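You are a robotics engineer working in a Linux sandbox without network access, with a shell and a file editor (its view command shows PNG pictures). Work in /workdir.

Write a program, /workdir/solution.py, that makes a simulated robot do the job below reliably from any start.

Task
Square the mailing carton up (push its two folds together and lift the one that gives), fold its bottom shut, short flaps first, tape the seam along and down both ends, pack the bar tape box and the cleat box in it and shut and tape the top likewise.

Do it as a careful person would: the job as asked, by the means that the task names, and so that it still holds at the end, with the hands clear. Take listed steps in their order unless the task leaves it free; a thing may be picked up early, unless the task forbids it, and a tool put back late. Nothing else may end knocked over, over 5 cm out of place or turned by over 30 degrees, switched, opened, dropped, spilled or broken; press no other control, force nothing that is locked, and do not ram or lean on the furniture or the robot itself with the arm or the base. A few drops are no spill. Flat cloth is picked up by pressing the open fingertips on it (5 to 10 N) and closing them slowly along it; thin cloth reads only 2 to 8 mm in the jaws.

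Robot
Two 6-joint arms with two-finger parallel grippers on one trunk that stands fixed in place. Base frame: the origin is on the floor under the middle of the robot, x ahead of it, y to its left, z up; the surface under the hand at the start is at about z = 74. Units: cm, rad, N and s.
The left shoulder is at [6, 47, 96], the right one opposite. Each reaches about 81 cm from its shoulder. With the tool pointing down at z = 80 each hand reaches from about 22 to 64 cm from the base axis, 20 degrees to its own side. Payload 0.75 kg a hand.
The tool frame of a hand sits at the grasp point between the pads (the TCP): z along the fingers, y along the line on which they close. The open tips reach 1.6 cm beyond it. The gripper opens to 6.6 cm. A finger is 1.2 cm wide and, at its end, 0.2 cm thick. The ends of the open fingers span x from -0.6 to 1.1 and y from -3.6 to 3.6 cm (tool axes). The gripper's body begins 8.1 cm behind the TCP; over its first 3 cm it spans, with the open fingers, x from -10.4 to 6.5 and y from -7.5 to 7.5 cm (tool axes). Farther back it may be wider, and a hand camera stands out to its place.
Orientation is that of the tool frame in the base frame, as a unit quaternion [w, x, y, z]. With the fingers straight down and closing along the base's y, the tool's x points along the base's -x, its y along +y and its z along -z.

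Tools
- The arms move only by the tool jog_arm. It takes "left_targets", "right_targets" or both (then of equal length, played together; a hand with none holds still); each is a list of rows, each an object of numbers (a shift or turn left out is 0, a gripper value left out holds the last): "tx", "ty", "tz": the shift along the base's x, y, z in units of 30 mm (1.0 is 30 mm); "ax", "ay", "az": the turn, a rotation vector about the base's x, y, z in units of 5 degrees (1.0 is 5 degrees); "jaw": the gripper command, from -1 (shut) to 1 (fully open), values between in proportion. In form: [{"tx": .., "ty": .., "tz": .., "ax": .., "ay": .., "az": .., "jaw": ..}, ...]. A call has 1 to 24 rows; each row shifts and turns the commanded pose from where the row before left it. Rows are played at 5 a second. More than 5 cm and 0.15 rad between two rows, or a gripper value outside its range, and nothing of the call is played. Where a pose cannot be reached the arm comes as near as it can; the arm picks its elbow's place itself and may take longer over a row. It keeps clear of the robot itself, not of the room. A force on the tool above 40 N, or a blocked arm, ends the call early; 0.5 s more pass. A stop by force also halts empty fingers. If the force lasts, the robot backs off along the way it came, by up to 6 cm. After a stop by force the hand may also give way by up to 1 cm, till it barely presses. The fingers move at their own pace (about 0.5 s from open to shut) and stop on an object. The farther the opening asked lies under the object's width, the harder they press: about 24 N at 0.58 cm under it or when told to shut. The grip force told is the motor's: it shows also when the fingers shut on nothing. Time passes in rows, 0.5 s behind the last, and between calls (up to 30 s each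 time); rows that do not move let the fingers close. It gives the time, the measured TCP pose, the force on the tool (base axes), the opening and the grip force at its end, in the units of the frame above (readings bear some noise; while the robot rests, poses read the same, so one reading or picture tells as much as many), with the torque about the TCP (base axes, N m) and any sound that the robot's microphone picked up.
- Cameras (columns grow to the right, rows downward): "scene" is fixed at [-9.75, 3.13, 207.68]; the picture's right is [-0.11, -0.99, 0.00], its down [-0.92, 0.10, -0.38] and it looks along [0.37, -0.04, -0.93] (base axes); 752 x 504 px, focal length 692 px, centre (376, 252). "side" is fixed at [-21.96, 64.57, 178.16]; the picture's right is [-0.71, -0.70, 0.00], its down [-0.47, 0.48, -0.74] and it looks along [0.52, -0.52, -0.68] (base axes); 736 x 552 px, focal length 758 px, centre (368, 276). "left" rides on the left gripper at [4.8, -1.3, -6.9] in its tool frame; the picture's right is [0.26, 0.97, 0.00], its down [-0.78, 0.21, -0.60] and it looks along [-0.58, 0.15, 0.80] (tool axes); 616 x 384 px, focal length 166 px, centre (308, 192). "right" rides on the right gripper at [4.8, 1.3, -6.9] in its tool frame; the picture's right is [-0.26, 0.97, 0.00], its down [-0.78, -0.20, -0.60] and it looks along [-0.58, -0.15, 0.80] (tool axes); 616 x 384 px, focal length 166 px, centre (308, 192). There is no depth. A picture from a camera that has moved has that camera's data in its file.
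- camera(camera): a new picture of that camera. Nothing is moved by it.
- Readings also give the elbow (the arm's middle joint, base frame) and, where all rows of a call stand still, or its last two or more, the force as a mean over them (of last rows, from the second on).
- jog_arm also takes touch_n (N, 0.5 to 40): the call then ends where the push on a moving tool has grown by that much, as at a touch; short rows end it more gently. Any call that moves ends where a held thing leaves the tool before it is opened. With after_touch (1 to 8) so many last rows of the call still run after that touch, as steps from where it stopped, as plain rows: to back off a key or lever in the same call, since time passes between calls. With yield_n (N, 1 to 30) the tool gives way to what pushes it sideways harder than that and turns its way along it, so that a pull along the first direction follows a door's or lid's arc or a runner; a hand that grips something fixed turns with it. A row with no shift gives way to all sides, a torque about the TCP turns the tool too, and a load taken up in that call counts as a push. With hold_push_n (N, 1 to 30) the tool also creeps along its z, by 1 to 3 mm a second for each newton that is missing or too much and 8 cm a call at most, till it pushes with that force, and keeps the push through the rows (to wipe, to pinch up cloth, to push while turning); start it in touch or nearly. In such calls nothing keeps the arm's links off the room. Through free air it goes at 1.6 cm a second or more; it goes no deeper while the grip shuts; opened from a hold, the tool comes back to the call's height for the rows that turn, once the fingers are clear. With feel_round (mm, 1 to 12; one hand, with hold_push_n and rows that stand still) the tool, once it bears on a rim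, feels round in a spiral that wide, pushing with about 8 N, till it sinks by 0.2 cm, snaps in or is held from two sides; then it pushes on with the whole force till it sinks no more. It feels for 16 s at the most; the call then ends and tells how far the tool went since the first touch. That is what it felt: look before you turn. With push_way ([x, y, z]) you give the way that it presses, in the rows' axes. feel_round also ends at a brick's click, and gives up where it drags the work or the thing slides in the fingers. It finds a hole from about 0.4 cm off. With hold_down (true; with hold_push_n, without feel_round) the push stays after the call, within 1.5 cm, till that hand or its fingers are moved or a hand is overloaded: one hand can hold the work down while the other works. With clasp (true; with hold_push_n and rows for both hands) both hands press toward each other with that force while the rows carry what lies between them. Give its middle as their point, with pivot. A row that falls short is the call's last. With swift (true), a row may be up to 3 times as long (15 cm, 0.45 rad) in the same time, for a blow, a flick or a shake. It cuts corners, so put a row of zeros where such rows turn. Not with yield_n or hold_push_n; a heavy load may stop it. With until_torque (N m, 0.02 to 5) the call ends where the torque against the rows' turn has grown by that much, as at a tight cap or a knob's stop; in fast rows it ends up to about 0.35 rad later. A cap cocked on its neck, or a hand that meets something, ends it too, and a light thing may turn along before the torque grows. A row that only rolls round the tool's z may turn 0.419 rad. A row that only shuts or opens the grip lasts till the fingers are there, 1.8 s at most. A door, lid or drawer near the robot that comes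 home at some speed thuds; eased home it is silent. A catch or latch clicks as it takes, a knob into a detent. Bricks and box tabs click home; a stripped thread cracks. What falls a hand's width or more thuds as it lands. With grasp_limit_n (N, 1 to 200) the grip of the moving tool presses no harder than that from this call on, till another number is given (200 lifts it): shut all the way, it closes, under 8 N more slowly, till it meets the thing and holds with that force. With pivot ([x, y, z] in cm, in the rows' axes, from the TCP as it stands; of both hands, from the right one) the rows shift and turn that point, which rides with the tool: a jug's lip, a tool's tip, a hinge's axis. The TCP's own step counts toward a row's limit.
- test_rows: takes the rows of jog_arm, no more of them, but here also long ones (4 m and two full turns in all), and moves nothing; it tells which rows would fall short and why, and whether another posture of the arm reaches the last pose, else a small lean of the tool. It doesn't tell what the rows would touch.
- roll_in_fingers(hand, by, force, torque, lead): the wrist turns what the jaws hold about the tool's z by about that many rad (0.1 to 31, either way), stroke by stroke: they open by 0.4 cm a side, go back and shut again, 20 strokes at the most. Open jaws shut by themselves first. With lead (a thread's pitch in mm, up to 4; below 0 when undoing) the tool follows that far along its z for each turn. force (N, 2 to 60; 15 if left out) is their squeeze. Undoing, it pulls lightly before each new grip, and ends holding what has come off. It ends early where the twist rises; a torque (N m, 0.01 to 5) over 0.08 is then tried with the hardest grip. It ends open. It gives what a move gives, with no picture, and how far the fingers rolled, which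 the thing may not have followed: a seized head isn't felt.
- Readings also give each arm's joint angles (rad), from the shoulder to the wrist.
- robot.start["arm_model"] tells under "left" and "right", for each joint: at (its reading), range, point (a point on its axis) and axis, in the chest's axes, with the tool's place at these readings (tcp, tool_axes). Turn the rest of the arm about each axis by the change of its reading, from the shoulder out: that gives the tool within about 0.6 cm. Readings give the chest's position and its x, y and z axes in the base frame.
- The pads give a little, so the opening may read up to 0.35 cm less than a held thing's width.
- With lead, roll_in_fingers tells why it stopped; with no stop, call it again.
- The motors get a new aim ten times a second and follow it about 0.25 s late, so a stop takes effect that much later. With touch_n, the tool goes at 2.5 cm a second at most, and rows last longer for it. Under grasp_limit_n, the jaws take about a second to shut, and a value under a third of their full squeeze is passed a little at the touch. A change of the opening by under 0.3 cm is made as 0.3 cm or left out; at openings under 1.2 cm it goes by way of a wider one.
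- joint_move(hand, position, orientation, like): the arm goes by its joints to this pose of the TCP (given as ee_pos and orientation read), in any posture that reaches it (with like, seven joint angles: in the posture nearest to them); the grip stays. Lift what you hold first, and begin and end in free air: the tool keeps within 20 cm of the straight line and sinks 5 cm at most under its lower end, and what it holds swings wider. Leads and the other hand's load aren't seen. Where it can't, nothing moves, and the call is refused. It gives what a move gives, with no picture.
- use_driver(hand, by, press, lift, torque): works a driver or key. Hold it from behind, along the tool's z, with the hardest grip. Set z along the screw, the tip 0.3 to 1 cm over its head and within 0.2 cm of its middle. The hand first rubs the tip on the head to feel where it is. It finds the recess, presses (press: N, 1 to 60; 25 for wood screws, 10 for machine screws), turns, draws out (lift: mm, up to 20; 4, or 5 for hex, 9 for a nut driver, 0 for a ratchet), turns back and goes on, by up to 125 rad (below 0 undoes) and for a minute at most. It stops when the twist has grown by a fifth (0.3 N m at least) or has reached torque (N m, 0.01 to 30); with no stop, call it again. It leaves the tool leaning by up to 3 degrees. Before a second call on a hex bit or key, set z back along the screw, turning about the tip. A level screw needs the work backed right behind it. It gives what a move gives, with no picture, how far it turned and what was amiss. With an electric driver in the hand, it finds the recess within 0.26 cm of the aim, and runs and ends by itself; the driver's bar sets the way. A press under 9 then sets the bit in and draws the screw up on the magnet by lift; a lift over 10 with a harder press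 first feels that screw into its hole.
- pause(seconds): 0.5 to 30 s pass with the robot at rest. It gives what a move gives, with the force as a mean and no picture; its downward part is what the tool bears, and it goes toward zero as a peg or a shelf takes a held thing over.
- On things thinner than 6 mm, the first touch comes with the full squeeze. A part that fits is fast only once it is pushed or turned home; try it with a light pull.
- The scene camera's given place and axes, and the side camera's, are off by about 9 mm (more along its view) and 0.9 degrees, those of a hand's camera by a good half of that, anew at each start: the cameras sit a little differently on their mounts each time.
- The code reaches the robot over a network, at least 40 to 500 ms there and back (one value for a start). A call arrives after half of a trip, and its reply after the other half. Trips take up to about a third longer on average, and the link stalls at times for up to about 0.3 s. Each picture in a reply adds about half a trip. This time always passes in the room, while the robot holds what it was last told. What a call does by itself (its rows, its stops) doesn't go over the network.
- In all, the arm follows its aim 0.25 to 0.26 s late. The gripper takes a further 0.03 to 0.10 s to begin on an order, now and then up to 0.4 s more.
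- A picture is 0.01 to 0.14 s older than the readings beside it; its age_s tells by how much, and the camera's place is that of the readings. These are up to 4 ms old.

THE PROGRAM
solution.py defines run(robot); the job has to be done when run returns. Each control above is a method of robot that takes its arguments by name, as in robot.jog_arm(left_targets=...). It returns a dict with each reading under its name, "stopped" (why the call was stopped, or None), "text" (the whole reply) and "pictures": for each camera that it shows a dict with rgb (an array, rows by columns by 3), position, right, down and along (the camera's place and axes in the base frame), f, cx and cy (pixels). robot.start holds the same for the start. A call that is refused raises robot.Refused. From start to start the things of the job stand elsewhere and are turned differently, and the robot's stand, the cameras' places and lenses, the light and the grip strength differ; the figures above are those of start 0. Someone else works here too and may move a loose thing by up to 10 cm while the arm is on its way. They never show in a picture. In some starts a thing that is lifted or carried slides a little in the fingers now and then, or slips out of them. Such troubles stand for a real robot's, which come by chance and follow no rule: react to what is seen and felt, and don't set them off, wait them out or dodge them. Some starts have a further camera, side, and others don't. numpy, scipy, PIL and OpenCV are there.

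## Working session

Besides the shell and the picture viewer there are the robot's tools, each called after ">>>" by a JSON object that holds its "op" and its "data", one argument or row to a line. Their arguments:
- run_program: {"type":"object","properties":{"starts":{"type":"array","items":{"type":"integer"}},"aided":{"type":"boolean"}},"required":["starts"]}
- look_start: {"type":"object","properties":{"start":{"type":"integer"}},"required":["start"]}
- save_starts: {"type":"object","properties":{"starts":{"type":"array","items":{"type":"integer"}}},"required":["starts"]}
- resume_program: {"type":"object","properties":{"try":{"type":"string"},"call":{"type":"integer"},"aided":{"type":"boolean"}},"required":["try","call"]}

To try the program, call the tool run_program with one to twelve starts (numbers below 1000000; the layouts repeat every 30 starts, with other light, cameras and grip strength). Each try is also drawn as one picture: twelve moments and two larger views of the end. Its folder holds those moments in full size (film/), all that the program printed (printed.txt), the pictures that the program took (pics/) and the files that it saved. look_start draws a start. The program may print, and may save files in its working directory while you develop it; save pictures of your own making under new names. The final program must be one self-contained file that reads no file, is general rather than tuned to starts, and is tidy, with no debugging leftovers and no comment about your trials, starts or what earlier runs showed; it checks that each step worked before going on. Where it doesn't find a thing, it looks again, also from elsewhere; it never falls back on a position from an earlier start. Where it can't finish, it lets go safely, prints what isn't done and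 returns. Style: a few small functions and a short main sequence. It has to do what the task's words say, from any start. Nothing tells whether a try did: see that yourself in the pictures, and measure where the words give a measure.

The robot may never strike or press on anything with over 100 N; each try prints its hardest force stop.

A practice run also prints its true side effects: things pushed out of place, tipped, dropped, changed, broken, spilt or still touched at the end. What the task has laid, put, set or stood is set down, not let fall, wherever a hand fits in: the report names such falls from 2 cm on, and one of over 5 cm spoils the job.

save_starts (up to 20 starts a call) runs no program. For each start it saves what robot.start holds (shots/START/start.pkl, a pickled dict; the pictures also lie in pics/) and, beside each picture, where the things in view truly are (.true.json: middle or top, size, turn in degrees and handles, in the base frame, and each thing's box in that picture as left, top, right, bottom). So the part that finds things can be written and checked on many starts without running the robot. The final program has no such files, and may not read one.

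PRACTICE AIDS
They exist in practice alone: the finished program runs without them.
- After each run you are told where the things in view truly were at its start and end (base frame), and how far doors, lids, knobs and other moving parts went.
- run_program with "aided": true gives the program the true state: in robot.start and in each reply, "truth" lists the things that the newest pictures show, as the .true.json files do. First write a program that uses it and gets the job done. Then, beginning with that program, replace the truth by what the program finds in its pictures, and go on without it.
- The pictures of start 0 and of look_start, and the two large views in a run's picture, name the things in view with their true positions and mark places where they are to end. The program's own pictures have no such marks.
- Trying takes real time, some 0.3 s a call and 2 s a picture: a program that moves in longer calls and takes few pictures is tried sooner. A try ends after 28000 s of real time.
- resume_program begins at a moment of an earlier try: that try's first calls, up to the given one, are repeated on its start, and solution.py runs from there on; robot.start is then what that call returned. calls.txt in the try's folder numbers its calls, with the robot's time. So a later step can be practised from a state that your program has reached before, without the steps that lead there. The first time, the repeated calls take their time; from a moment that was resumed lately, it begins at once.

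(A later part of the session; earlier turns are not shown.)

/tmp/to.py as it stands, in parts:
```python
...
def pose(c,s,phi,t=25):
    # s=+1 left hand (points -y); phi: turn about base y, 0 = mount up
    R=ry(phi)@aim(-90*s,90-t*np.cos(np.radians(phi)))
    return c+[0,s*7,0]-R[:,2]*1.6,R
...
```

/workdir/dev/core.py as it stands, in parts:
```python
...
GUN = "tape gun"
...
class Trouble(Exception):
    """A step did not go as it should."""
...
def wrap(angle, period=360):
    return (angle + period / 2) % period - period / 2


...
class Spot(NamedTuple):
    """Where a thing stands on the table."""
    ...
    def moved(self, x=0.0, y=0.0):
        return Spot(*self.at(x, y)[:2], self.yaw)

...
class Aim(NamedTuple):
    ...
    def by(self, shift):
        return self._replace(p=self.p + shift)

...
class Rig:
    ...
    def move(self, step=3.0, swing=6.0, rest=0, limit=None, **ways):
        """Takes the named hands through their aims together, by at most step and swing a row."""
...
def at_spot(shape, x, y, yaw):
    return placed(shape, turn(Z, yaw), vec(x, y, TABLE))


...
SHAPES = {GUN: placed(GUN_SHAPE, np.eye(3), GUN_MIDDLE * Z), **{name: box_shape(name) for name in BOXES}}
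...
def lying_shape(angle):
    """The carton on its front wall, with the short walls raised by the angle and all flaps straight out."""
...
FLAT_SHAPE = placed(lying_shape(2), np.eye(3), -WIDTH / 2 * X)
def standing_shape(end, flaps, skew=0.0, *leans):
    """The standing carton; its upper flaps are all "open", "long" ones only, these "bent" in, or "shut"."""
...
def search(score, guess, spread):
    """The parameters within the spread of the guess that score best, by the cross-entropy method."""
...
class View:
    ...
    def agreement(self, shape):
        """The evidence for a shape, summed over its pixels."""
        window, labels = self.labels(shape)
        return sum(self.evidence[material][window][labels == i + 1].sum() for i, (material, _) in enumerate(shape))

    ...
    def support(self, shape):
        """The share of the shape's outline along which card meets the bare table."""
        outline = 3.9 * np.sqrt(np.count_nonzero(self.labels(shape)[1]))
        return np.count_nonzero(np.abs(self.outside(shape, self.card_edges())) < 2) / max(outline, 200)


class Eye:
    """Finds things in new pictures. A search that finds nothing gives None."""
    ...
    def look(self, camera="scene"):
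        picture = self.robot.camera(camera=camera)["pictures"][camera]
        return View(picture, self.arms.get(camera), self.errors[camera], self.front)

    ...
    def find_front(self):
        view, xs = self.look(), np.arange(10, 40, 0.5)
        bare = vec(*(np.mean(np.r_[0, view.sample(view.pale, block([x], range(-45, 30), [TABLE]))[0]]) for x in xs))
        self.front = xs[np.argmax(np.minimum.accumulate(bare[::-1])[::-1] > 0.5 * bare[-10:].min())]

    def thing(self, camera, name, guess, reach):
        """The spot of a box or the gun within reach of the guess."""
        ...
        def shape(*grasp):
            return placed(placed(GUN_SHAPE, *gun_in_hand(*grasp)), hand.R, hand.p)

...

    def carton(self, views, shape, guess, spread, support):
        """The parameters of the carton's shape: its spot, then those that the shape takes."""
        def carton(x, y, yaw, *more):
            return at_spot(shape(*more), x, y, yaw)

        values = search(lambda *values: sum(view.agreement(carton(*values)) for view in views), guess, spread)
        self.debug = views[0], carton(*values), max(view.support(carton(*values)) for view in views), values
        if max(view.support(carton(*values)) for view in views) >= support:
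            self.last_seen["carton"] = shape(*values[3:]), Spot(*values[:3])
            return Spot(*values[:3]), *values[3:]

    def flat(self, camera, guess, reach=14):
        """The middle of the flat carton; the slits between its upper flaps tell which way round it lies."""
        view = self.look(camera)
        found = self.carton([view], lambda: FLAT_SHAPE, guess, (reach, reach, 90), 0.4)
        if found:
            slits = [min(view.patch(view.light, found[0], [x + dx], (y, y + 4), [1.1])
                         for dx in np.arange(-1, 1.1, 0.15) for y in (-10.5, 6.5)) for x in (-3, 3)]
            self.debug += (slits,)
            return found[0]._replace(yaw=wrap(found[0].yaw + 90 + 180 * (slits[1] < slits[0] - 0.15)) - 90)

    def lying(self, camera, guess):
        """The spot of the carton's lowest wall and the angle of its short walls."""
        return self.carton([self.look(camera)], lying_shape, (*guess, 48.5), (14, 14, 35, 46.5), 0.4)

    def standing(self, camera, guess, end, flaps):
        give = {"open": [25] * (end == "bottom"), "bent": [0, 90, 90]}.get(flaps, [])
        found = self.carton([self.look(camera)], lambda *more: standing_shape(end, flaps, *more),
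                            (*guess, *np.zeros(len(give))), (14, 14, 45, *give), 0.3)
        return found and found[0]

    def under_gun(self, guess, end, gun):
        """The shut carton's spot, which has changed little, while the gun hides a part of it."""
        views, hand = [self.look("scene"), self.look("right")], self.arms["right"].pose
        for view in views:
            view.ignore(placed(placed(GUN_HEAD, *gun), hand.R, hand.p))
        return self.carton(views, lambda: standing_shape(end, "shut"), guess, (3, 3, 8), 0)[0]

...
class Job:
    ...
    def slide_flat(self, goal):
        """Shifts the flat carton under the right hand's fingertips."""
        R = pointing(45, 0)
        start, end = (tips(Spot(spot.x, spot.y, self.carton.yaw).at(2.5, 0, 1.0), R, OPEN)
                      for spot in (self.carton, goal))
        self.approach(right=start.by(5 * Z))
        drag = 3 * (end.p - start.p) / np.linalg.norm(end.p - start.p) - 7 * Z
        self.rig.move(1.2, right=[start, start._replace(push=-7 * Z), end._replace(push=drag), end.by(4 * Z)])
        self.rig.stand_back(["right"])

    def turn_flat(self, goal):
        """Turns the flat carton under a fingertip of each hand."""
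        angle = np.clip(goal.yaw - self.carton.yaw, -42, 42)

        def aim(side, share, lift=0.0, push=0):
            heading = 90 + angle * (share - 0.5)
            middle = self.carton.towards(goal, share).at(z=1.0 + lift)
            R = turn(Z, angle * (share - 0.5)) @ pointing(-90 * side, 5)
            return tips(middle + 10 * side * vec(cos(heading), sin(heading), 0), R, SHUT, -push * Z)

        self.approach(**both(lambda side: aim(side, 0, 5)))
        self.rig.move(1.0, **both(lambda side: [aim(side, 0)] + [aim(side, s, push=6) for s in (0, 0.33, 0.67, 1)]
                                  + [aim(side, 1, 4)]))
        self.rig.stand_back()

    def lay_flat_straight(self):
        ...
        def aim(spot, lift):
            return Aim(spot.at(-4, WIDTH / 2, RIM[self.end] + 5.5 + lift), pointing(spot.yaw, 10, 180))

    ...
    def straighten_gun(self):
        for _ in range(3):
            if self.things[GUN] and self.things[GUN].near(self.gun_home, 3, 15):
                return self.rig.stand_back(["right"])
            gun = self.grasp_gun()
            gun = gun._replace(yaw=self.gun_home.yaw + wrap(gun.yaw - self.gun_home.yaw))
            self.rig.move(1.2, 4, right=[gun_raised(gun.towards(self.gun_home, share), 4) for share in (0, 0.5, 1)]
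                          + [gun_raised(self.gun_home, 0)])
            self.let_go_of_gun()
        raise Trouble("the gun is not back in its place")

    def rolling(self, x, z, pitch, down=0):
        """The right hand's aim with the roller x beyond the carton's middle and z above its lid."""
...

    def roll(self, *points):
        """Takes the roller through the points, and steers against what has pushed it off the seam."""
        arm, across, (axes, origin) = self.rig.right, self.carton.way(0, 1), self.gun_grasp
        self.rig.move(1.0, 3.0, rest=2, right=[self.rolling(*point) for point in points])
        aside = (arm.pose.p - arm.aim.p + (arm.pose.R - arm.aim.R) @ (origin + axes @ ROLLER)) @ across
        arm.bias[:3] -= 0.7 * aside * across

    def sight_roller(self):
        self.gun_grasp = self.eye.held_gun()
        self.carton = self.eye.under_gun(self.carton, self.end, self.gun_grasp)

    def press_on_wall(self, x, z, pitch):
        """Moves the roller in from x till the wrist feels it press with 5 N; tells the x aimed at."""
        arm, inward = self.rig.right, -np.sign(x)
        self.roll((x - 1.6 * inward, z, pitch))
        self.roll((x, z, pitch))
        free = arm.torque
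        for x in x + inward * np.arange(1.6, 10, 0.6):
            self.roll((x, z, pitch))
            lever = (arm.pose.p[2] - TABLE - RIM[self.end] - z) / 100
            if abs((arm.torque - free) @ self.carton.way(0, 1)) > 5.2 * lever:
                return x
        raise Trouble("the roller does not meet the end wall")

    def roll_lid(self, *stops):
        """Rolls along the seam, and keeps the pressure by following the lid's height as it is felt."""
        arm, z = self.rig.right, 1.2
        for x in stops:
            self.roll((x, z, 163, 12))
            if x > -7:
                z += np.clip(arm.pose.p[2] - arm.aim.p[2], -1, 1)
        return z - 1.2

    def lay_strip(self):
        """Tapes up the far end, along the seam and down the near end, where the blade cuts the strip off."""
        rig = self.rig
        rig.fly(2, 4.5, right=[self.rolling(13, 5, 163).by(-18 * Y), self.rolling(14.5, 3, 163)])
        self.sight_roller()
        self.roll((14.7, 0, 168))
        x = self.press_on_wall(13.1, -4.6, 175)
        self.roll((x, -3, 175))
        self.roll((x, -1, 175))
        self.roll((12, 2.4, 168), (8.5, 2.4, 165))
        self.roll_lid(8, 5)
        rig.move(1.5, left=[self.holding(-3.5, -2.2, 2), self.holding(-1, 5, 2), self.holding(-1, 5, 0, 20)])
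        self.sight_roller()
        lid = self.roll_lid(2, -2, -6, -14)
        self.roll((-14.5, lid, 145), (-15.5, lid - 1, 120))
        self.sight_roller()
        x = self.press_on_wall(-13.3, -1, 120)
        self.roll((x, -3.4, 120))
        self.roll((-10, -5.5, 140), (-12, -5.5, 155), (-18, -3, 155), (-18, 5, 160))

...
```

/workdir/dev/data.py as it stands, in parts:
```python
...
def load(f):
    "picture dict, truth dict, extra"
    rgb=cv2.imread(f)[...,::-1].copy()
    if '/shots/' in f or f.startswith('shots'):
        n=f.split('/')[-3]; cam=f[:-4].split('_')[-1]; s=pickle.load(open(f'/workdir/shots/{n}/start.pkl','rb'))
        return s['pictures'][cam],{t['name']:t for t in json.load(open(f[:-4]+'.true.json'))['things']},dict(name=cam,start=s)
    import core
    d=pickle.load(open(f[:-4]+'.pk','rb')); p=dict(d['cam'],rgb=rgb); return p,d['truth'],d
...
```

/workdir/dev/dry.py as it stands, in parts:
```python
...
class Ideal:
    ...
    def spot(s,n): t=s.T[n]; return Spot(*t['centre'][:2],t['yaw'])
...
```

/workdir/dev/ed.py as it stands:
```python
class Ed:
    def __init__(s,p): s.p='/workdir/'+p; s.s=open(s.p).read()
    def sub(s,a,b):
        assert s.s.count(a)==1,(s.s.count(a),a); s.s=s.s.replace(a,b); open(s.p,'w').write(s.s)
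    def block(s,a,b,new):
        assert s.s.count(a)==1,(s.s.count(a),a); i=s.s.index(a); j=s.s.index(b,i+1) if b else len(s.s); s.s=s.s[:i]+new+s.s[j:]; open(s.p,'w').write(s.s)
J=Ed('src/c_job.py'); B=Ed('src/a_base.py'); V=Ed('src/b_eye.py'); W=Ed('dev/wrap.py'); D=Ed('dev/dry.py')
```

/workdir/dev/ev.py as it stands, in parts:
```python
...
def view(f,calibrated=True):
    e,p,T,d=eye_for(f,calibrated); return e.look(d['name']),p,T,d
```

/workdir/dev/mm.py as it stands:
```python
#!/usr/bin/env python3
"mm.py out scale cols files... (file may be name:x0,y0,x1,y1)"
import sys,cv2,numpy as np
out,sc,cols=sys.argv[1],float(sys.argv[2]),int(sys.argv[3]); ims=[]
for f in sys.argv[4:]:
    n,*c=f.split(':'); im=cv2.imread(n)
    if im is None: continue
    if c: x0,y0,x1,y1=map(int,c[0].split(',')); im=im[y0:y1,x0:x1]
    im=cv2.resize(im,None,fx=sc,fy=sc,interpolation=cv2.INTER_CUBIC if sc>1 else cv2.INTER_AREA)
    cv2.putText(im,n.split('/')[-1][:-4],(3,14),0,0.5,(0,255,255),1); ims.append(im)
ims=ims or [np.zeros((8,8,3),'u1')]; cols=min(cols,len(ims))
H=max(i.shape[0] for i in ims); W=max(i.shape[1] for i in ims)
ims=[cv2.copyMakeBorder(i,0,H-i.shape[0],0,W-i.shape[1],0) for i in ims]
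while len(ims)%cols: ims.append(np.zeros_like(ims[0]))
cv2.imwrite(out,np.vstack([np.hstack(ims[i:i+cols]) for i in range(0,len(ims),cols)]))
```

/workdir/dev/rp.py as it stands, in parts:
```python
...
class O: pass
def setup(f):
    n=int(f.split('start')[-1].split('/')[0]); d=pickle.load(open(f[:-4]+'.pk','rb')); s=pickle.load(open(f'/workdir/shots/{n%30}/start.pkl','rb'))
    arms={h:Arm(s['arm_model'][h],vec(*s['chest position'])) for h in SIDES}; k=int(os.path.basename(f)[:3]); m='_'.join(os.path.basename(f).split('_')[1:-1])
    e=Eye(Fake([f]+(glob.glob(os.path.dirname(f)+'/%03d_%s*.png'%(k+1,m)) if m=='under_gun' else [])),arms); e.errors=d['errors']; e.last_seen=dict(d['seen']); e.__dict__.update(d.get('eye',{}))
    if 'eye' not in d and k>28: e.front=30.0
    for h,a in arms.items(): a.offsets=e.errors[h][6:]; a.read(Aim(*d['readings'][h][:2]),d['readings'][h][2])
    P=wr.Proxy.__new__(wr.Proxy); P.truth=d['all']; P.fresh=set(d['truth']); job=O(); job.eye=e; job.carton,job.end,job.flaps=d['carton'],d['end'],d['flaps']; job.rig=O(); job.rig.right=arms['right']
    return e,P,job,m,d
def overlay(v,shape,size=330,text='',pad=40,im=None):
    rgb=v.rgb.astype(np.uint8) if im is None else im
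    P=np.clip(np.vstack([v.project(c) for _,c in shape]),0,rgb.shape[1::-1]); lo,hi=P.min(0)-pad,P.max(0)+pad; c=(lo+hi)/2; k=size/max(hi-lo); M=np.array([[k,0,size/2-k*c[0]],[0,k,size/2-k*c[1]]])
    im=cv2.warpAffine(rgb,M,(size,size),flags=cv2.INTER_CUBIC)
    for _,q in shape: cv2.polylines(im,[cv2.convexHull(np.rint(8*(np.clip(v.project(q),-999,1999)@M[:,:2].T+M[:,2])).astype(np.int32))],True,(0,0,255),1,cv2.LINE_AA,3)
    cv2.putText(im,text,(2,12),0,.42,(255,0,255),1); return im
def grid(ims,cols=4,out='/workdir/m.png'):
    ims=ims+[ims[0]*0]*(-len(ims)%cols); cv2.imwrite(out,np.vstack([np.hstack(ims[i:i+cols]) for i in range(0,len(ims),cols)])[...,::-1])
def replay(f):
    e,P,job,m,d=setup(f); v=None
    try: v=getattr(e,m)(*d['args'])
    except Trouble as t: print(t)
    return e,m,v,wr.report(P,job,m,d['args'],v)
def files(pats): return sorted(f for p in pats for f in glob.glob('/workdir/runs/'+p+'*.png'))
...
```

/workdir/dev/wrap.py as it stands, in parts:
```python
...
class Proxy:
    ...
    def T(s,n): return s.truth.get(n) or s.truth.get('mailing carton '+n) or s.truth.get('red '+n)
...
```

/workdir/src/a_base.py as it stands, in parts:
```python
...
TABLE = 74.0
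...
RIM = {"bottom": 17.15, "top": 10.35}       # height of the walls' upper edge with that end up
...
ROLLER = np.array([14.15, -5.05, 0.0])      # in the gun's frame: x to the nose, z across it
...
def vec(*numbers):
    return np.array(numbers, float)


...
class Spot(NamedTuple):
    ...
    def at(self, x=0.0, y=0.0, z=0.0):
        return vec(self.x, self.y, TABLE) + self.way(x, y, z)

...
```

View /workdir/m.png

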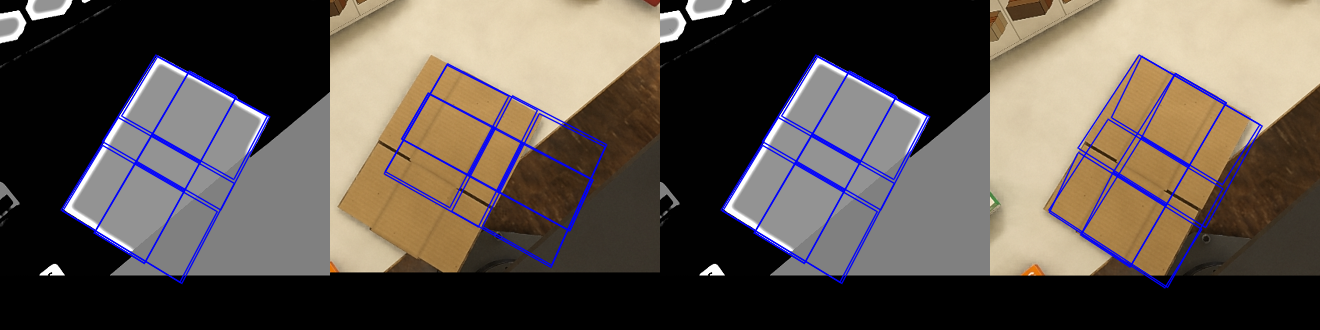

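```bash
cd /workdir && PYTHONPATH=dev python3 - <<'E'
from ed import *
V.sub("""        values = search(lambda *values: sum(view.agreement(carton(*values)) for view in views), guess, spread)
""","""        for _ in range(3):
            values = search(lambda *values: sum(view.agreement(carton(*values)) for view in views), guess, spread)
            if np.abs(np.subtract(values, guess) / spread)[:3].max() < 0.6:
                break
            guess = (*values[:3], *guess[3:])
""")
V.sub("(reach, reach, 90), 0.4)","(reach, reach, 90), 0.5)")
V.sub("(14, 14, 35, 46.5), 0.4)","(14, 14, 35, 46.5), 0.5)")
J.sub("""end._replace(push=drag), end.by(4 * Z)])
""","""end._replace(push=drag), end.by(4 * Z)])
        self.carton = goal._replace(yaw=self.carton.yaw)
""")
J.sub("""                                  + [aim(side, 1, 4)]))
""","""                                  + [aim(side, 1, 4)]))
        self.carton = goal._replace(yaw=self.carton.yaw + angle)
""")
E
python3 dev/rp.py '104*/079' '104*/08' '104*/09' '104*/105' | cut -c1-150
cat > dev/reg.py <<'E'
"regression over the saved starts and the old pictures"
from rp import *
import json
from multiprocessing import Pool
def shot(n):
    s=pickle.load(open(f'/workdir/shots/{n}/start.pkl','rb')); T={t['name']:t for t in json.load(open(f'/workdir/shots/{n}/pics/000_scene.true.json'))['things']}
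    F=O(); F.camera=lambda camera:s; e=Eye(F,{}); out=f'{n}:'; sp=lambda k:Spot(*T[k]['centre'][:2],T[k]['yaw'])
    def show(k,v,t,q):
        if not v: return f' {k} NONE q{q:.2f}'+('!' if t else '')
        if not t: return f' {k}? q{q:.2f}'
        d=np.hypot(v[0]-t[0],v[1]-t[1]); a=wrap(v[2]-t[2],180 if k in('bar','cle') else 360); return f' {k} q{q:.2f}'+(f' BAD {d:.1f} {a:.0f}' if d>4 or abs(a)>8 else '')
    v=e.flat('scene',Spot(44,-10,-90),30); out+=show('flat',v,sp('mailing carton').moved(7) if 'mailing carton' in T else None,e.debug[2]); e.find_front(); out+=f' front {e.front}'
    e.last_seen.setdefault('carton',(FLAT_SHAPE,Spot(44,-10,-90))); e.last_seen[GUN]=Spot(45,-55,10)
    for k in SHAPES:
        kk='red '+k if k==GUN else k; v=e.thing('scene',k,Spot(44,-15,0),55); out+=show(k[:3],v,sp(kk) if kk in T else None,e.debug[2])
    return out
if __name__=='__main__':
    with Pool(2) as p:
        for o in p.imap(shot,range(30)): print(o)
E
time python3 dev/reg.py
```

```text
104/079_flat_scene q0.85 (38.7,-3.8,-69.4) e(-0.2,-0.2,-0.4) 5.8s
104/081_flat_right q0.67 (38.4,-3.7,-69.3) e(-0.5,-0.1,-0.3) 4.0s
104/091_lying_scene q0.61 (35.3,2.3,-71.0) e(-1.1,-0.6,-2.0) a37/2 6.6s
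104/093_lying_right q0.73 (34.9,1.8,-70.0) e(-1.5,-1.1,-1.0) a10/2 5.0s
104/096_unmoved_scene False 0.55,0.01 (3.1,8.5,3.4) 1.8s
104/105_lying_scene q0.62 (35.3,2.2,-71.0) e(-1.1,-0.7,-2.0) a38/2 4.5s
0: flat q1.32 front 25.5 tap q0.55 bar q0.32 cle q0.36
1: flat q1.00 front 30.5 tap q0.75 bar q0.65 cle q0.44
2: flat q1.19 front 25.5 tap q0.37 bar q0.55 cle q0.37
3: flat? q0.86 front 23.5 tap NONE q0.18! bar q0.52 cle q0.44
4: flat q1.10 front 25.0 tap q0.29 BAD 5.0 -106 bar q0.50 cle q0.36
5: flat q1.21 BAD 2.1 178 front 27.5 tap? q0.77 bar q0.60 cle q0.43
6: flat? q0.93 front 26.5 tap q0.78 bar q0.46 cle NONE q0.24!
7: flat q1.07 front 24.0 tap? q0.65 bar NONE q0.23! cle q0.36
8: flat q0.99 front 21.0 tap NONE q-0.42 bar q0.51 cle q0.38
9: flat q0.92 front 26.5 tap q0.62 BAD 6.4 93 bar q0.45 cle q0.26
10: flat? q0.61 front 31.0 tap q0.70 bar q0.48 cle q0.38
11: flat q1.31 front 30.0 tap NONE q-0.42! bar q0.53 cle q0.35
12: flat q0.58 front 26.0 tap? q0.42 bar q0.32 cle NONE q0.08!
13: flat q0.82 front 30.0 tap NONE q-0.06! bar q0.54 cle q0.42
14: flat q0.89 front 30.0 tap? q0.81 bar q0.62 cle q0.53
15: flat q0.92 front 29.5 tap? q0.77 bar q0.52 cle q0.36
16: flat q0.96 front 28.5 tap q0.37 BAD 5.5 -83 bar q0.51 cle q0.48
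17: flat q1.04 front 25.5 tap? q0.78 bar q0.63 cle q0.43
18: flat q0.93 front 29.0 tap NONE q0.19! bar q0.57 cle q0.49
19: flat q1.41 front 31.5 tap? q0.57 bar q0.58 cle q0.38
20: flat q0.92 front 31.5 tap NONE q0.03! bar q0.46 BAD 4.3 1 cle NONE q0.21!
21: flat q1.44 front 16.5 tap q0.61 bar q0.58 cle q0.39
22: flat? q0.85 front 23.0 tap q0.56 bar NONE q0.21! cle NONE q0.10!
23: flat q1.35 front 26.0 tap NONE q0.12 bar q0.59 cle q0.44
24: flat q0.92 front 24.0 tap? q0.77 bar q0.31 cle NONE q0.10!
25: flat q1.36 front 30.0 tap? q0.73 bar q0.67 cle q0.39
26: flat q0.94 front 24.5 tap q0.26 BAD 1.2 -11 bar q0.55 cle NONE q0.14!
27: flat q0.88 front 26.5 tap NONE q-0.21! bar q0.49 cle q0.33
28: flat q1.25 front 25.0 tap q0.35 bar q0.52 cle q0.35
29: flat NONE q0.41 front 29.5 tap NONE q0.18! bar q0.54 cle q0.40
real	3m2.226s
user	5m53.733s
sys	0m1.232s
```

```bash
cd /workdir && PYTHONPATH=dev python3 - <<'E'
from ed import *
V.block("    def carton(self, views, shape, guess, spread, support):","    def flat(",'''    def carton(self, views, shape, guesses, spread, support):
        """The parameters of the carton's shape: its spot, then those that the shape takes."""
        def carton(x, y, yaw, *more):
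            return at_spot(shape(*more), x, y, yaw)

        def score(*values):
            return sum(view.agreement(carton(*values)) for view in views)

        for _ in range(3):
            values = max((search(score, guess, spread) for guess in guesses), key=lambda values: score(*values))
            if np.abs(np.subtract(values, guesses[0]) / spread)[:3].max() < 0.6:
                break
            guesses = [(*values[:3], *guess[3:]) for guess in guesses]
        self.debug = views[0], carton(*values), max(view.support(carton(*values)) for view in views), values
        if max(view.support(carton(*values)) for view in views) >= support:
            self.last_seen["carton"] = shape(*values[3:]), Spot(*values[:3])
            return Spot(*values[:3]), *values[3:]

''')
V.sub("lambda: FLAT_SHAPE, guess, (reach","lambda: FLAT_SHAPE, [guess], (reach")
V.sub("""        return self.carton([self.look(camera)], lying_shape, (*guess, 48.5), (14, 14, 35, 46.5), 0.5)""",
"""        return self.carton([self.look(camera)], lambda angle: lying_shape(max(angle, 2)),
                           [(*guess, angle) for angle in (5, 40, 75)], (14, 14, 35, 20), 0.5)""")
V.sub("(*guess, *np.zeros(len(give))), (14","[(*guess, *np.zeros(len(give)))], (14")
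V.sub('''standing_shape(end, "shut"), guess, (3, 3, 8)''','''standing_shape(end, "shut"), [guess], (3, 3, 8)''')
E
python3 dev/rp.py '104*/072' '104*/09' '104*/105' '104*/126' | cut -c1-150; dev/prep from=104:square tries=3 "x=job.eye.front=30"
```

```text
104/072_lying_scene q1.33 (44.9,-18.9,-74.3) e(-0.2,-0.2,-0.3) a-0/2 6.3s
104/091_lying_scene q0.85 (36.2,2.7,-69.3) e(-0.2,-0.2,-0.3) a-2/2 18.3s
104/093_lying_right q0.73 (34.9,1.8,-70.0) e(-1.5,-1.1,-1.0) a10/2 15.8s
104/096_unmoved_scene False 0.55,0.01 (3.1,8.5,3.4) 1.9s
104/105_lying_scene q0.87 (36.2,2.7,-69.2) e(-0.2,-0.2,-0.2) a-2/2 14.2s
104/126_lying_scene q0.92 (37.7,-7.1,-61.6) e(-0.3,-0.2,-0.6) a-2/2 14.5s
resume 104_start20 call 71
```

>>> {"op": "resume_program", "data": {
  "try": "104_start20",
  "call": 71,
  "aided": true
}}

```text
start 20: the program ran to its end; ended at 703 s after 229 calls; force stops 0; side effects: none; picture: runs/105_start20/film.png
truly, at the start (base frame, cm): mailing carton middle [45.1, -18.7, 74.2], turned -74.0 degrees; bar tape box middle [57.0, 7.0, 76.5], turned -90.0 degrees; mailing carton inside top [40.9, -19.9, 81.3], turned -74.0 degrees; cleat box middle [45.2, 9.9, 75.5], turned 6.0 degrees; mailing carton back bottom flap middle [40.7, -34.5, 75.1], turned to 0.0 degrees (shut 90.0, open 0.0); mailing carton back wall middle [49.0, -32.1, 75.1], turned to 178.0 degrees (shut 90.0, open 0.0); mailing carton front bottom flap middle [36.8, -21.1, 74.2], turned to 0.0 degrees (shut 90.0, open 0.0); mailing carton left bottom flap middle [36.4, -18.1, 74.8], turned to 0.0 degrees (shut 90.0, open 0.0); mailing carton right bottom flap middle [41.9, -37.3, 74.4], turned to -0.0 degrees (shut 90.0, open 0.0); mailing carton left wall middle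 [44.3, -15.8, 74.8], turned to 2.0 degrees (shut 90.0, open 0.0); mailing carton right wall middle [49.9, -35.0, 74.4], turned to 2.0 degrees (shut 90.0, open 0.0); mailing carton back top flap middle [57.3, -29.7, 75.1], turned to 0.0 degrees (shut 90.0, open 0.0); mailing carton front top flap middle [53.4, -16.3, 74.2], turned to 0.0 degrees (shut 90.0, open 0.0); mailing carton left top flap middle [52.2, -13.5, 74.8], turned to 0.0 degrees (shut 90.0, open 0.0); red tape gun middle [50.6, -51.9, 76.9], turned 14.0 degrees
truly, at the end (base frame, cm): mailing carton middle [47.0, -25.3, 86.1], turned 13.0 degrees; bar tape box middle [51.7, 27.3, 76.5], turned -87.0 degrees; mailing carton inside top [45.3, -18.3, 90.6], turned 13.0 degrees; cleat box middle [35.0, 27.2, 75.5], turned -90.0 degrees; mailing carton left bottom flap middle [39.2, -19.8, 90.8], turned to 90.2 degrees (shut 90.0, open 0.0); mailing carton left wall middle [35.7, -20.5, 86.1], turned to 87.7 degrees (shut 90.0, open 0.0); mailing carton front bottom flap middle [46.2, -21.8, 91.2], turned to 90.4 degrees (shut 90.0, open 0.0); mailing carton back bottom flap middle [45.0, -14.6, 91.2], turned to 90.3 degrees (shut 90.0, open 0.0); mailing carton left top flap middle [35.7, -20.5, 77.9], turned to 0.0 degrees (shut 90.0, open 0.0); mailing carton front top flap middle [47.0, -25.2, 77.5], turned to 1.6 degrees (shut 90.0, open 0.0); mailing carton right bottom flap middle [52.0, -16.6, 90.8], turned to 90.4 degrees (shut 90.0, open 0.0); mailing carton back wall middle [44.2, -11.2, 86.1], turned to 92.3 degrees (shut 90.0, open 0.0); red tape gun middle [51.1, -51.8, 76.9], turned 15.0 degrees; mailing carton right wall middle [55.5, -15.9, 86.1], turned to 87.7 degrees (shut 90.0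, open 0.0); mailing carton back top flap middle [44.2, -11.1, 77.5], turned to -1.0 degrees (shut 90.0, open 0.0)
truly, parts that move: mailing carton back bottom flap turns from 90 (shut) to 0 (open) degrees: 0 at the start, -2.8 to 90.4 on the way, 90.3 at the end; mailing carton back wall turns from 90 (shut) to 0 (open) degrees: 178 at the start, 45 to 178 on the way, 92.3 at the end; mailing carton front bottom flap turns from 90 (shut) to 0 (open) degrees: 0 at the start, -1.7 to 90.5 on the way, 90.4 at the end; mailing carton left bottom flap turns from 90 (shut) to 0 (open) degrees: 0 at the start, 0 to 153.3 on the way, 90.2 at the end; mailing carton right bottom flap turns from 90 (shut) to 0 (open) degrees: -0 at the start, -0 to 156.7 on the way, 90.4 at the end; mailing carton left wall turns from 90 (shut) to 0 (open) degrees: 2 at the start, 2 to 135 on the way, 87.7 at the end; mailing carton right wall turns from 90 (shut) to 0 (open) degrees: 2 at the start, 2 to 135 on the way, 87.7 at the end; mailing carton back top flap turns from 90 (shut) to 0 (open) degrees: 0 at the start, -4.4 to 1.3 on the way, -1 at the end
/workdir/dev/core.py:646: RuntimeWarning: invalid value encountered in divide
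  if np.abs(np.subtract(values, guesses[0]) / spread)[:3].max() < 0.6:
```

```bash
cd /workdir && cat runs/$(ls runs | tail -1)/log.txt | cut -c1-200
```

```text
== square 71 t 165.9 real 0
   72 lying q1.34 (44.9,-18.9,-74.3) e(-0.2,-0.2,-0.3) a-0/2
   73 flat q1.32 (46.8,-25.6,-74.3) e(-0.2,-0.2,-0.3)
   75 unmoved True 1.14,1.09 (0.1,-0.1,-0.0)
   79 flat q0.85 (38.5,-3.6,-74.8) e(-0.2,-0.1,-0.8)
   81 unmoved True 0.55,0.56 (0.0,-0.0,-0.0)
   84 flat q0.88 (39.1,-4.2,-89.8) e(-0.3,-0.1,-0.8)
   86 unmoved True 0.72,0.72 (0.0,-0.1,0.0)
   89 flat q1.37 (46.9,-9.8,-91.1) e(-0.1,-0.2,-1.1)
   91 unmoved True 1.29,1.28 (-0.1,-0.0,0.3)
   125 lying q1.31 (48.1,-3.1,-93.5) e(0.1,-0.3,-0.5) a9/13
   127 unmoved True 1.32,1.32 (-0.0,-0.0,-0.1)
   143 lying q1.43 (49.3,-4.7,-92.3) e(-0.1,-0.3,-0.3) a89/88
== stand 143 t 335.6 real 238
   144 lying q1.39 (49.3,-4.7,-92.2) e(-0.1,-0.3,-0.2) a89/88
   147 unmoved True 1.29,1.27 (-0.0,0.0,0.0)
   155 standing q1.13 (40.4,-7.2,87.5) e(-0.1,-0.1,-0.5) w87 1,1,0,-0
== short1 155 t 375.7 real 289
   156 standing q1.13 (40.4,-7.2,87.4) e(-0.1,-0.1,-0.6) w87 1,1,0,-0
   158 unmoved True 1.03,1.02 (-0.0,0.0,0.1)
   165 standing q1.10 (40.5,-7.3,84.9) e(-0.1,-0.1,-0.1) w90 90,90,-0,-1
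   166 covered True -0.26,-0.34
== tape1 166 t 402.0 real 330
   167 standing q1.13 (40.4,-7.4,84.9) e(-0.1,-0.2,-0.1) w90 90,90,-0,-1
   169 unmoved True 0.89,0.86 (-0.0,-0.1,-0.1)
   177 standing q0.87 (38.7,-17.4,175.6) e(-0.5,-0.3,-0.4) w87 90,90,-1,-1
   179 unmoved True 0.74,0.77 (-0.0,-0.0,0.1)
   185 seam_shut True -0.90,-0.70,-0.40,-0.26,-0.23,-0.18
   187 standing q0.90 (39.8,-18.1,170.6) e(-0.6,0.0,-0.4) w88 93,91,90,90
   189 thing r tap q0.31 (47.8,-52.6,374.4) e(-2.8,-0.7,0.4)
   193 thing r tap q0.92 (50.2,-51.8,374.5) e(-0.4,0.1,0.5)
   196 thing r tap q0.97 (50.2,-51.8,374.5) e(-0.4,0.1,0.5)
   198 thing r tap q0.97 (50.2,-51.8,374.3) e(-0.4,0.1,0.3)
   207 held_gun q0.70 (0.5,-0.3,1.4,25.7) e(-0.3,0.0,0.0)
   209 under_gun q0.88 (39.9,-18.1,170.8) e(-0.4,0.0,-0.2) w88 93,91,90,90
   226 held_gun q0.70 (0.6,-0.1,1.5,27.4) e(-0.6,-0.3,-0.1)
   228 under_gun q0.53 (40.0,-18.1,170.5) e(-0.4,-0.1,-0.5) w88 93,91,90,90
   235 held_gun q0.69 (0.6,-0.2,1.6,27.2) e(-0.5,0.2,-0.1)
   237 under_gun q0.63 (40.0,-18.1,171.0) e(-0.3,-0.1,0.0) w88 93,91,90,90
  TROUBLE 254 [('shut_and_tape', 1241), ('lay_strip', 1220), ('press_on_wall', 1193)]
tape1: the roller does not meet the end wall
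   265 thing r tap q0.97 (50.7,-51.7,375.1) e(-0.4,0.1,0.1)
   273 standing q0.92 (46.4,-16.9,192.7) e(-0.3,-0.2,-0.3) w88 90,91,90,90
   275 unmoved True 0.86,0.86 (-0.0,0.0,0.1)
  SHORT 278 left  row 8 (row 8: the arm is stretched; short by 0.8 cm and 0.0 rad)
  TROUBLE 279 [('shut_and_tape', 1239), ('fold_long_flaps', 1108), ('fly', 295), ('posture', 176)]
tape1: a place is out of the arm's reach
   288 standing q0.95 (46.4,-17.1,192.8) e(-0.3,-0.2,-0.2) w88 90,91,90,90
   290 unmoved True 0.87,0.87 (0.0,0.0,-0.0)
  TROUBLE 292 [('shut_and_tape', 1239), ('fold_long_flaps', 1106), ('move', 267), ('rows', 204)]
tape1: a way is out of the arm's reach
GIVE UP
end 300 real 851
```

```bash
cd /workdir && R=runs/105_start20 && awk -F'[# ]' '$2>=204 && $2<=256' $R/moves.txt | cut -c1-150; python3 dev/mm.py m.png 0.8 2 $R/236_under_gun_scene.png $R/255_trouble_scene.png $R/273_standing_scene.png $R/189_thing_right.png
```

```text
#206 lay_strip:1207 R [ 51.3 -21.4 115.2] d[ 0.5 -0.  -0.5] F[-10.  -6. -10.] T[-0.06  0.28  0.12] w2.17
#210 lay_strip:1209 R [ 52.8 -21.4 112.8] d[-0.   0.1  0.1] F[-13.  -4. -11.] T[-0.03 -0.03  0.02] w2.17
#211 press_on_wall:1185 R [ 55.3 -21.9 108.1] d[-0.2  0.   0.1] F[-13.  -3. -10.] T[-0.06 -0.04 -0.14] w2.17
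#212 press_on_wall:1186 R [ 53.9 -21.8 107.6] d[ 0.  -0.2 -0.4] F[17.  6.  0.] T[ 0.01  0.27 -0.03] w2.17
#213 press_on_wall:1189 R [ 52.6 -21.9 107.7] d[ 0.3 -0.4 -0.3] F[14.  6. -0.] T[ 0.07 -0.06 -0.04] w2.17
#214 press_on_wall:1189 R [ 52.3 -21.9 107.8] d[ 0.6 -0.6 -0.2] F[16.  4.  0.] T[-0.03 -0.3   0.  ] w2.17
#215 press_on_wall:1189 R [ 51.9 -21.7 107.9] d[ 0.8 -0.5 -0.1] F[16.  4.  0.] T[-0.05 -0.42  0.08] w2.17
#216 press_on_wall:1189 R [ 51.6 -21.6 108. ] d[ 1.1 -0.4 -0.1] F[16.  3. -0.] T[-0.11 -0.57  0.04] w2.18
#217 press_on_wall:1189 R [ 51.1 -21.4 108. ] d[ 1.2 -0.3 -0.1] F[17.  2. -0.] T[-0.14 -0.64  0.05] w2.2
#218 press_on_wall:1189 R [ 50.6 -21.2 108. ] d[ 1.3 -0.2 -0. ] F[16.  4. -1.] T[-0.19 -0.62  0.02] w2.22
#219 press_on_wall:1189 R [ 50.1 -21.1 108.1] d[ 1.4 -0.3  0.1] F[17.  3. -3.] T[-0.09 -0.86  0.13] w2.26
#220 lay_strip:1211 R [ 50. -21. 110.] d[ 1.3 -0.1  0.4] F[-6. -6. -9.] T[-0.02 -1.09 -0.09] w2.26
#221 lay_strip:1212 R [ 50.1 -21.  112. ] d[ 1.3 -0.1  0.3] F[-1. -5. -9.] T[ 0.06 -1.08 -0.06] w2.26
#222 lay_strip:1213 R [ 46.1 -19.2 114.8] d[ 0.5  1.1 -0.2] F[10.  6.  0.] T[-0.02  0.17  0.07] w2.17
#223 roll_lid:1199 R [ 44.4 -19.8 113.7] d[0.  0.3 0.1] F[1. 0. 4.] T[ 0.25 -0.27  0.07] w2.17
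#224 roll_lid:1199 R [ 41.9 -19.8 113.7] d[ 0.4 -0.2 -0. ] F[8. 3. 8.] T[-0.09 -0.22  0.16] w2.17
#225 lay_strip:1215 L [ 42.4 -10.8  92.8] d[ 0.3 -0.3  0.5] F[-6.  7. 26.] T[-0.58  0.68  0.02] w6.6
#229 roll_lid:1199 R [ 39.2 -18.9 113.7] d[ 0.5  0.3 -0.1] F[5. 2. 8.] T[-0.11 -0.16  0.1 ] w2.17
#230 roll_lid:1199 R [ 35.2 -18.  113.7] d[ 0.5  0.6 -0. ] F[6. 2. 7.] T[-0.05 -0.11  0.12] w2.17
#231 roll_lid:1199 R [ 31.1 -17.4 113.7] d[ 0.3  0.5 -0. ] F[5. 3. 6.] T[-0.13 -0.15  0.09] w2.17
#232 roll_lid:1199 R [ 22.9 -15.8 112.7] d[-0.   0.8 -1. ] F[ 4.  6. -0.] T[0.11 0.16 0.06] w2.17
#234 lay_strip:1218 R [  8.3 -12.5 104.4] d[0.3 1.2 0.8] F[ 3. -2. -3.] T[-0.06  0.57  0.08] w2.17
#238 press_on_wall:1185 R [  8.8 -13.6 104.6] d[0.3 0.4 0.9] F[-2.  7. -5.] T[-0.06  0.38 -0.12] w2.17
#239 press_on_wall:1186 R [ 10.1 -14.2 104.7] d[-0.   0.1  0.9] F[-5.  6. -5.] T[ 0.03  0.48 -0.21] w2.17
#240 press_on_wall:1189 R [ 11.6 -14.4 104.7] d[-0.   0.1  0.9] F[-4.  6. -4.] T[-0.01  0.45 -0.24] w2.17
#241 press_on_wall:1189 R [ 11.8 -14.5 104.8] d[-0.5  0.1  1.1] F[-7.  5. -3.] T[-0.02  0.53 -0.35] w2.17
#242 press_on_wall:1189 R [ 11.9 -14.7 105. ] d[-0.9  0.   1.3] F[-9.  5. -1.] T[-0.05  0.64 -0.36] w2.17
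#243 press_on_wall:1189 R [ 12.  -15.  105.2] d[-1.4 -0.2  1.5] F[-10.   3.   1.] T[ 0.09  0.75 -0.1 ] w2.18
#244 press_on_wall:1189 R [ 12.2 -15.3 105.4] d[-1.8 -0.4  1.7] F[-16.   4.   3.] T[-0.06  0.74 -0.37] w2.18
#245 press_on_wall:1189 R [ 12.4 -15.6 105.7] d[-2.2 -0.6  2. ] F[-17.   4.   6.] T[-0.04  0.78 -0.35] w2.2
#246 press_on_wall:1189 R [ 13.4 -16.3 105.7] d[-1.8 -1.3  2. ] F[-13.   6.   4.] T[ 0.13  0.54 -0.15] w2.21
#247 press_on_wall:1189 R [ 14.1 -16.4 105.7] d[-1.7 -1.2  1.9] F[-14.   4.   5.] T[ 0.    0.48 -0.29] w2.21
#248 press_on_wall:1189 R [ 14.7 -16.4 105.7] d[-1.7 -1.1  2. ] F[-14.   4.   5.] T[-0.05  0.6  -0.36] w2.21
#249 press_on_wall:1189 R [ 15.3 -16.4 105.7] d[-1.7 -1.   2. ] F[-13.   4.   4.] T[-0.05  0.5  -0.34] w2.2
#250 press_on_wall:1189 R [ 15.9 -16.6 105.7] d[-1.7 -1.2  1.9] F[-10.   4.   4.] T[-0.07  0.79 -0.09] w2.2
#251 press_on_wall:1189 R [ 16.5 -16.7 105.7] d[-1.7 -1.1  2. ] F[-13.   4.   4.] T[ 0.02  0.58 -0.36] w2.21
#252 press_on_wall:1189 R [ 17.1 -16.6 105.7] d[-1.7 -0.9  2. ] F[-13.   5.   4.] T[ 0.12  0.51 -0.3 ] w2.21
#253 press_on_wall:1189 R [ 17.8 -16.8 105.7] d[-1.6 -1.1  2. ] F[-13.   5.   4.] T[ 0.09  0.46 -0.23] w2.21
#254 press_on_wall:1189 R [ 18.3 -17.  105.7] d[-1.7 -1.1  2. ] F[-13.   4.   6.] T[ 0.05  0.45 -0.31] w2.2
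```

View /workdir/m.png

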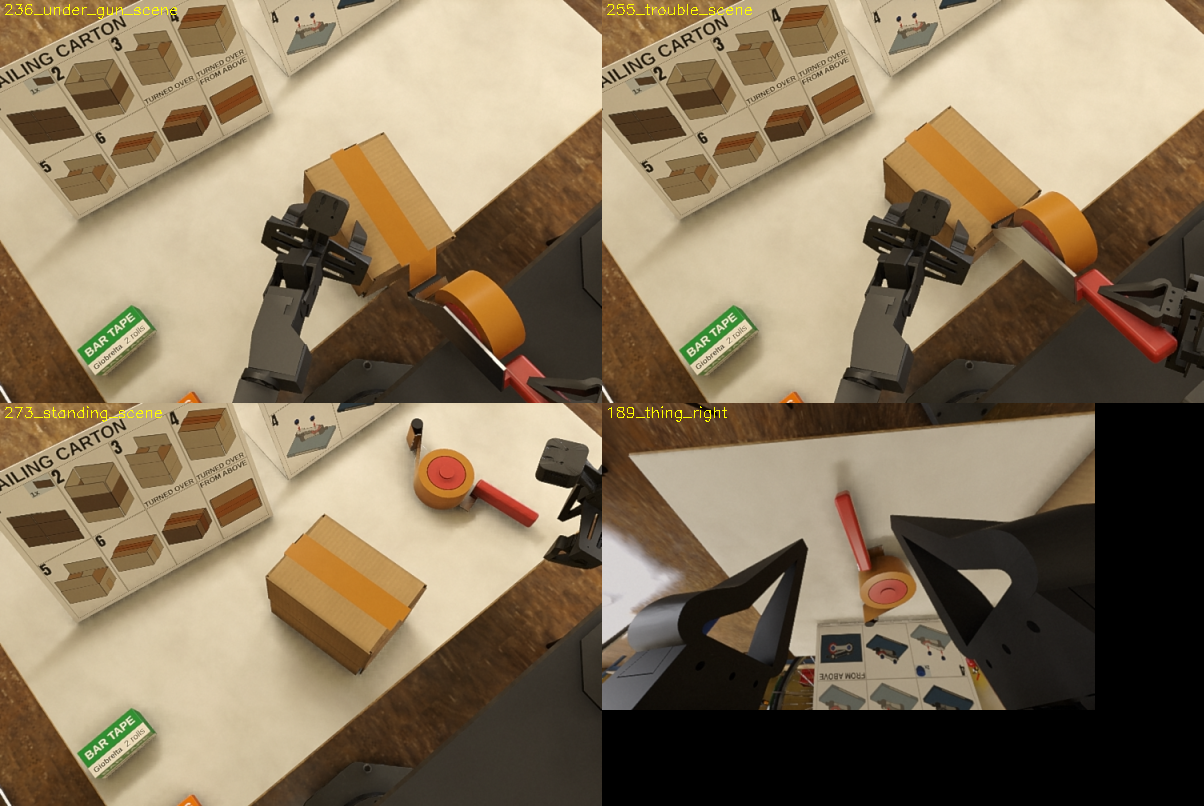

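```bash
cd /workdir && cat > dev/t7.py <<'E'
from rp import *
g=lambda a:np.dstack([np.clip(128+127*a,0,255).astype(np.uint8)]*3)
f=files([sys.argv[1]])[0]; e,m,r,text=replay(f); _,P,job,m,d=setup(f); v=e.debug[0]; name=d['args'][1]; sh=at_spot(SHAPES[name],*wr.spot(P,name)); print(text,d['args'],v.agreement(sh),v.agreement(e.debug[1]))
grid([overlay(v,e.debug[1]),overlay(v,sh),overlay(v,sh,im=g(v.evidence[name])),overlay(v,sh,im=g(v.evidence['tape' if name==GUN else 'print']))])
E
python3 dev/t7.py '105*/189'; awk -F'[# ]' '$2>=186 && $2<=203' runs/105_start20/moves.txt | cut -c1-150
```

```text
r tap q0.31 (47.8,-52.6,374.4) e(-2.8,-0.7,0.4) ('right', 'tape gun', Spot(x=np.float64(31.84973334876506), y=np.float64(-59.62267303475325), yaw=np.float64(190.98647417444775)), 12) 3559.963 2035.1599
#186 fold_long_flaps:1110 R [ 29.9 -39.9 103.8] d[-0.1  0.1  0.8] F[5. 2. 2.] T[0.   0.11 0.1 ] w6.6
#188 reach_for:814 R [ 36.7 -56.8  88.8] d[-0.2  0.1 -0.2] F[-5.  3.  0.] T[ 0.09  0.08 -0.11] w6.6
#190 reach_for:817 R [ 36.8 -56.8  90.7] d[ 0.1 -0.1 -0. ] F[ 2.  1. -4.] T[-0.03 -0.04 -0.1 ] w6.6
#192 reach_for:814 R [ 43.  -55.8  88.9] d[-0.  -0.2 -0.1] F[-7.  1.  0.] T[-0.06 -0.06  0.08] w6.6
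#194 reach_for:817 R [ 43.  -55.7  90.8] d[ 0.   0.  -0.1] F[ 0. -1. -3.] T[-0.04 -0.08  0.04] w6.6
#195 reach_for:814 R [ 45.2 -54.8  88.9] d[-0.1  0.  -0.1] F[-7.  1. -0.] T[-0.03  0.08  0.08] w6.6
#197 reach_for:814 R [ 45.3 -54.7  83.1] d[0.  0.1 0.1] F[ 1. -1.  3.] T[-0.01  0.07 -0.01] w6.6
#199 grasp_gun:1118 R [ 45.1 -54.8  77.9] d[-0.2  0.1 -0.1] F[2. 1. 1.] T[ 0.06  0.07 -0.14] w6.6
#200 grasp_gun:1119 R [ 44.9 -54.9  77.8] d[-0.4 -0.  -0.2] F[-2.  0.  2.] T[-0.19 -0.22 -0.08] w2.22
#201 take_gun:1131 R [ 51.1 -53.4  93.7] d[ 0.1  0.  -0.4] F[ 9. -2. -6.] T[-0.19  0.41  0.05] w2.18
#202 take_gun:1132 R [ 51.  -53.4  93.7] d[ 0.1  0.  -0.5] F[ 7. -1. -7.] T[-0.16  0.19 -0.07] w2.17
#203 take_gun:1133 R [ 51.1 -53.6 101.4] d[ 0.2 -0.2 -0.7] F[ 1. -0. -9.] T[-0.19  0.06  0.03] w2.17
```

View /workdir/m.png

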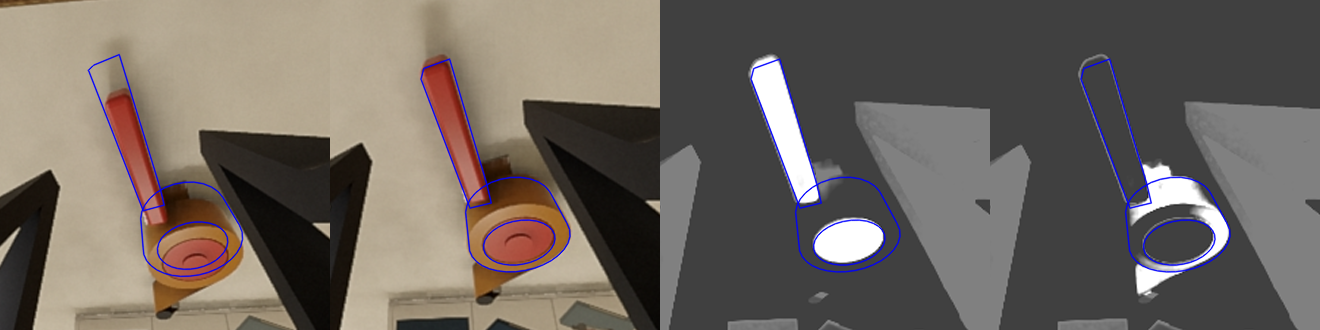

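```bash
cd /workdir && PYTHONPATH=dev python3 - <<'E'
from ed import *
J.block("    def roll(self, *points):","    def sight_roller(",'''    def roll(self, *points):
        """Takes the roller through the points, and steers against what has taken it off its way."""
        arm, (axes, origin) = self.rig.right, self.gun_grasp
        self.rig.move(1.0, 3.0, rest=2, right=[self.rolling(*point) for point in points])
        lag = arm.pose.p - arm.aim.p + (arm.pose.R - arm.aim.R) @ (origin + axes @ ROLLER)
        for way in [self.carton.way(0, 1)] + [Z] * (not arm.aim.push.any()):
            arm.bias[:3] -= 0.7 * (lag @ way) * way

''')
J.block("    def press_on_wall(self, x, z, pitch):","    def lay_strip(",'''    def press_on_wall(self, x, z, pitch):
        """Moves the roller in from x till it presses with about 5 N; tells the x aimed at."""
        arm, inward = self.rig.right, -np.sign(x)
        self.roll((x - 1.6 * inward, z, pitch))
        self.roll((x, z, pitch))
        free, lever = arm.torque, (arm.pose.p[2] - TABLE - RIM[self.end] - z) / 100
        for x in x + inward * np.arange(1.6, 10, 0.6):
            self.roll((x, z, pitch))
            lag = (arm.pose.p - arm.aim.p) @ self.carton.way(inward)
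            if abs((arm.torque - free) @ self.carton.way(0, 1)) > 5.2 * lever or lag > 1.5:
                return x
        raise Trouble("the roller does not meet the end wall")

    def roll_lid(self, *stops):
        """Rolls along the seam, and keeps the pressure by following the lid's height as it is felt."""
        arm, z = self.rig.right, 1.2
        for x in stops:
            self.roll((x, z, 163, 12))
            z += np.clip(arm.pose.p[2] - arm.aim.p[2], -1, 1)

''')
J.sub("""        lid = self.roll_lid(2, -2, -6, -14)
        self.roll((-14.5, lid, 145), (-15.5, lid - 1, 120))""","""        self.roll_lid(2, -2, -6, -14)
        self.roll((-14.5, 0, 145), (-15.3, -1.5, 120))""")
J.sub("self.press_on_wall(-13.3, -1, 120)","self.press_on_wall(-13.3, -1.8, 120)")
V.sub("if np.abs(np.subtract(values, guesses[0]) / spread)[:3].max() < 0.6:","if np.all(np.abs(np.subtract(values, guesses[0]))[:3] < 0.6 * vec(*spread[:3])):")
E
dev/prep from=105:tape1 tries=1 watch=press_on_wall
```

```text
resume 105_start20 call 166
```

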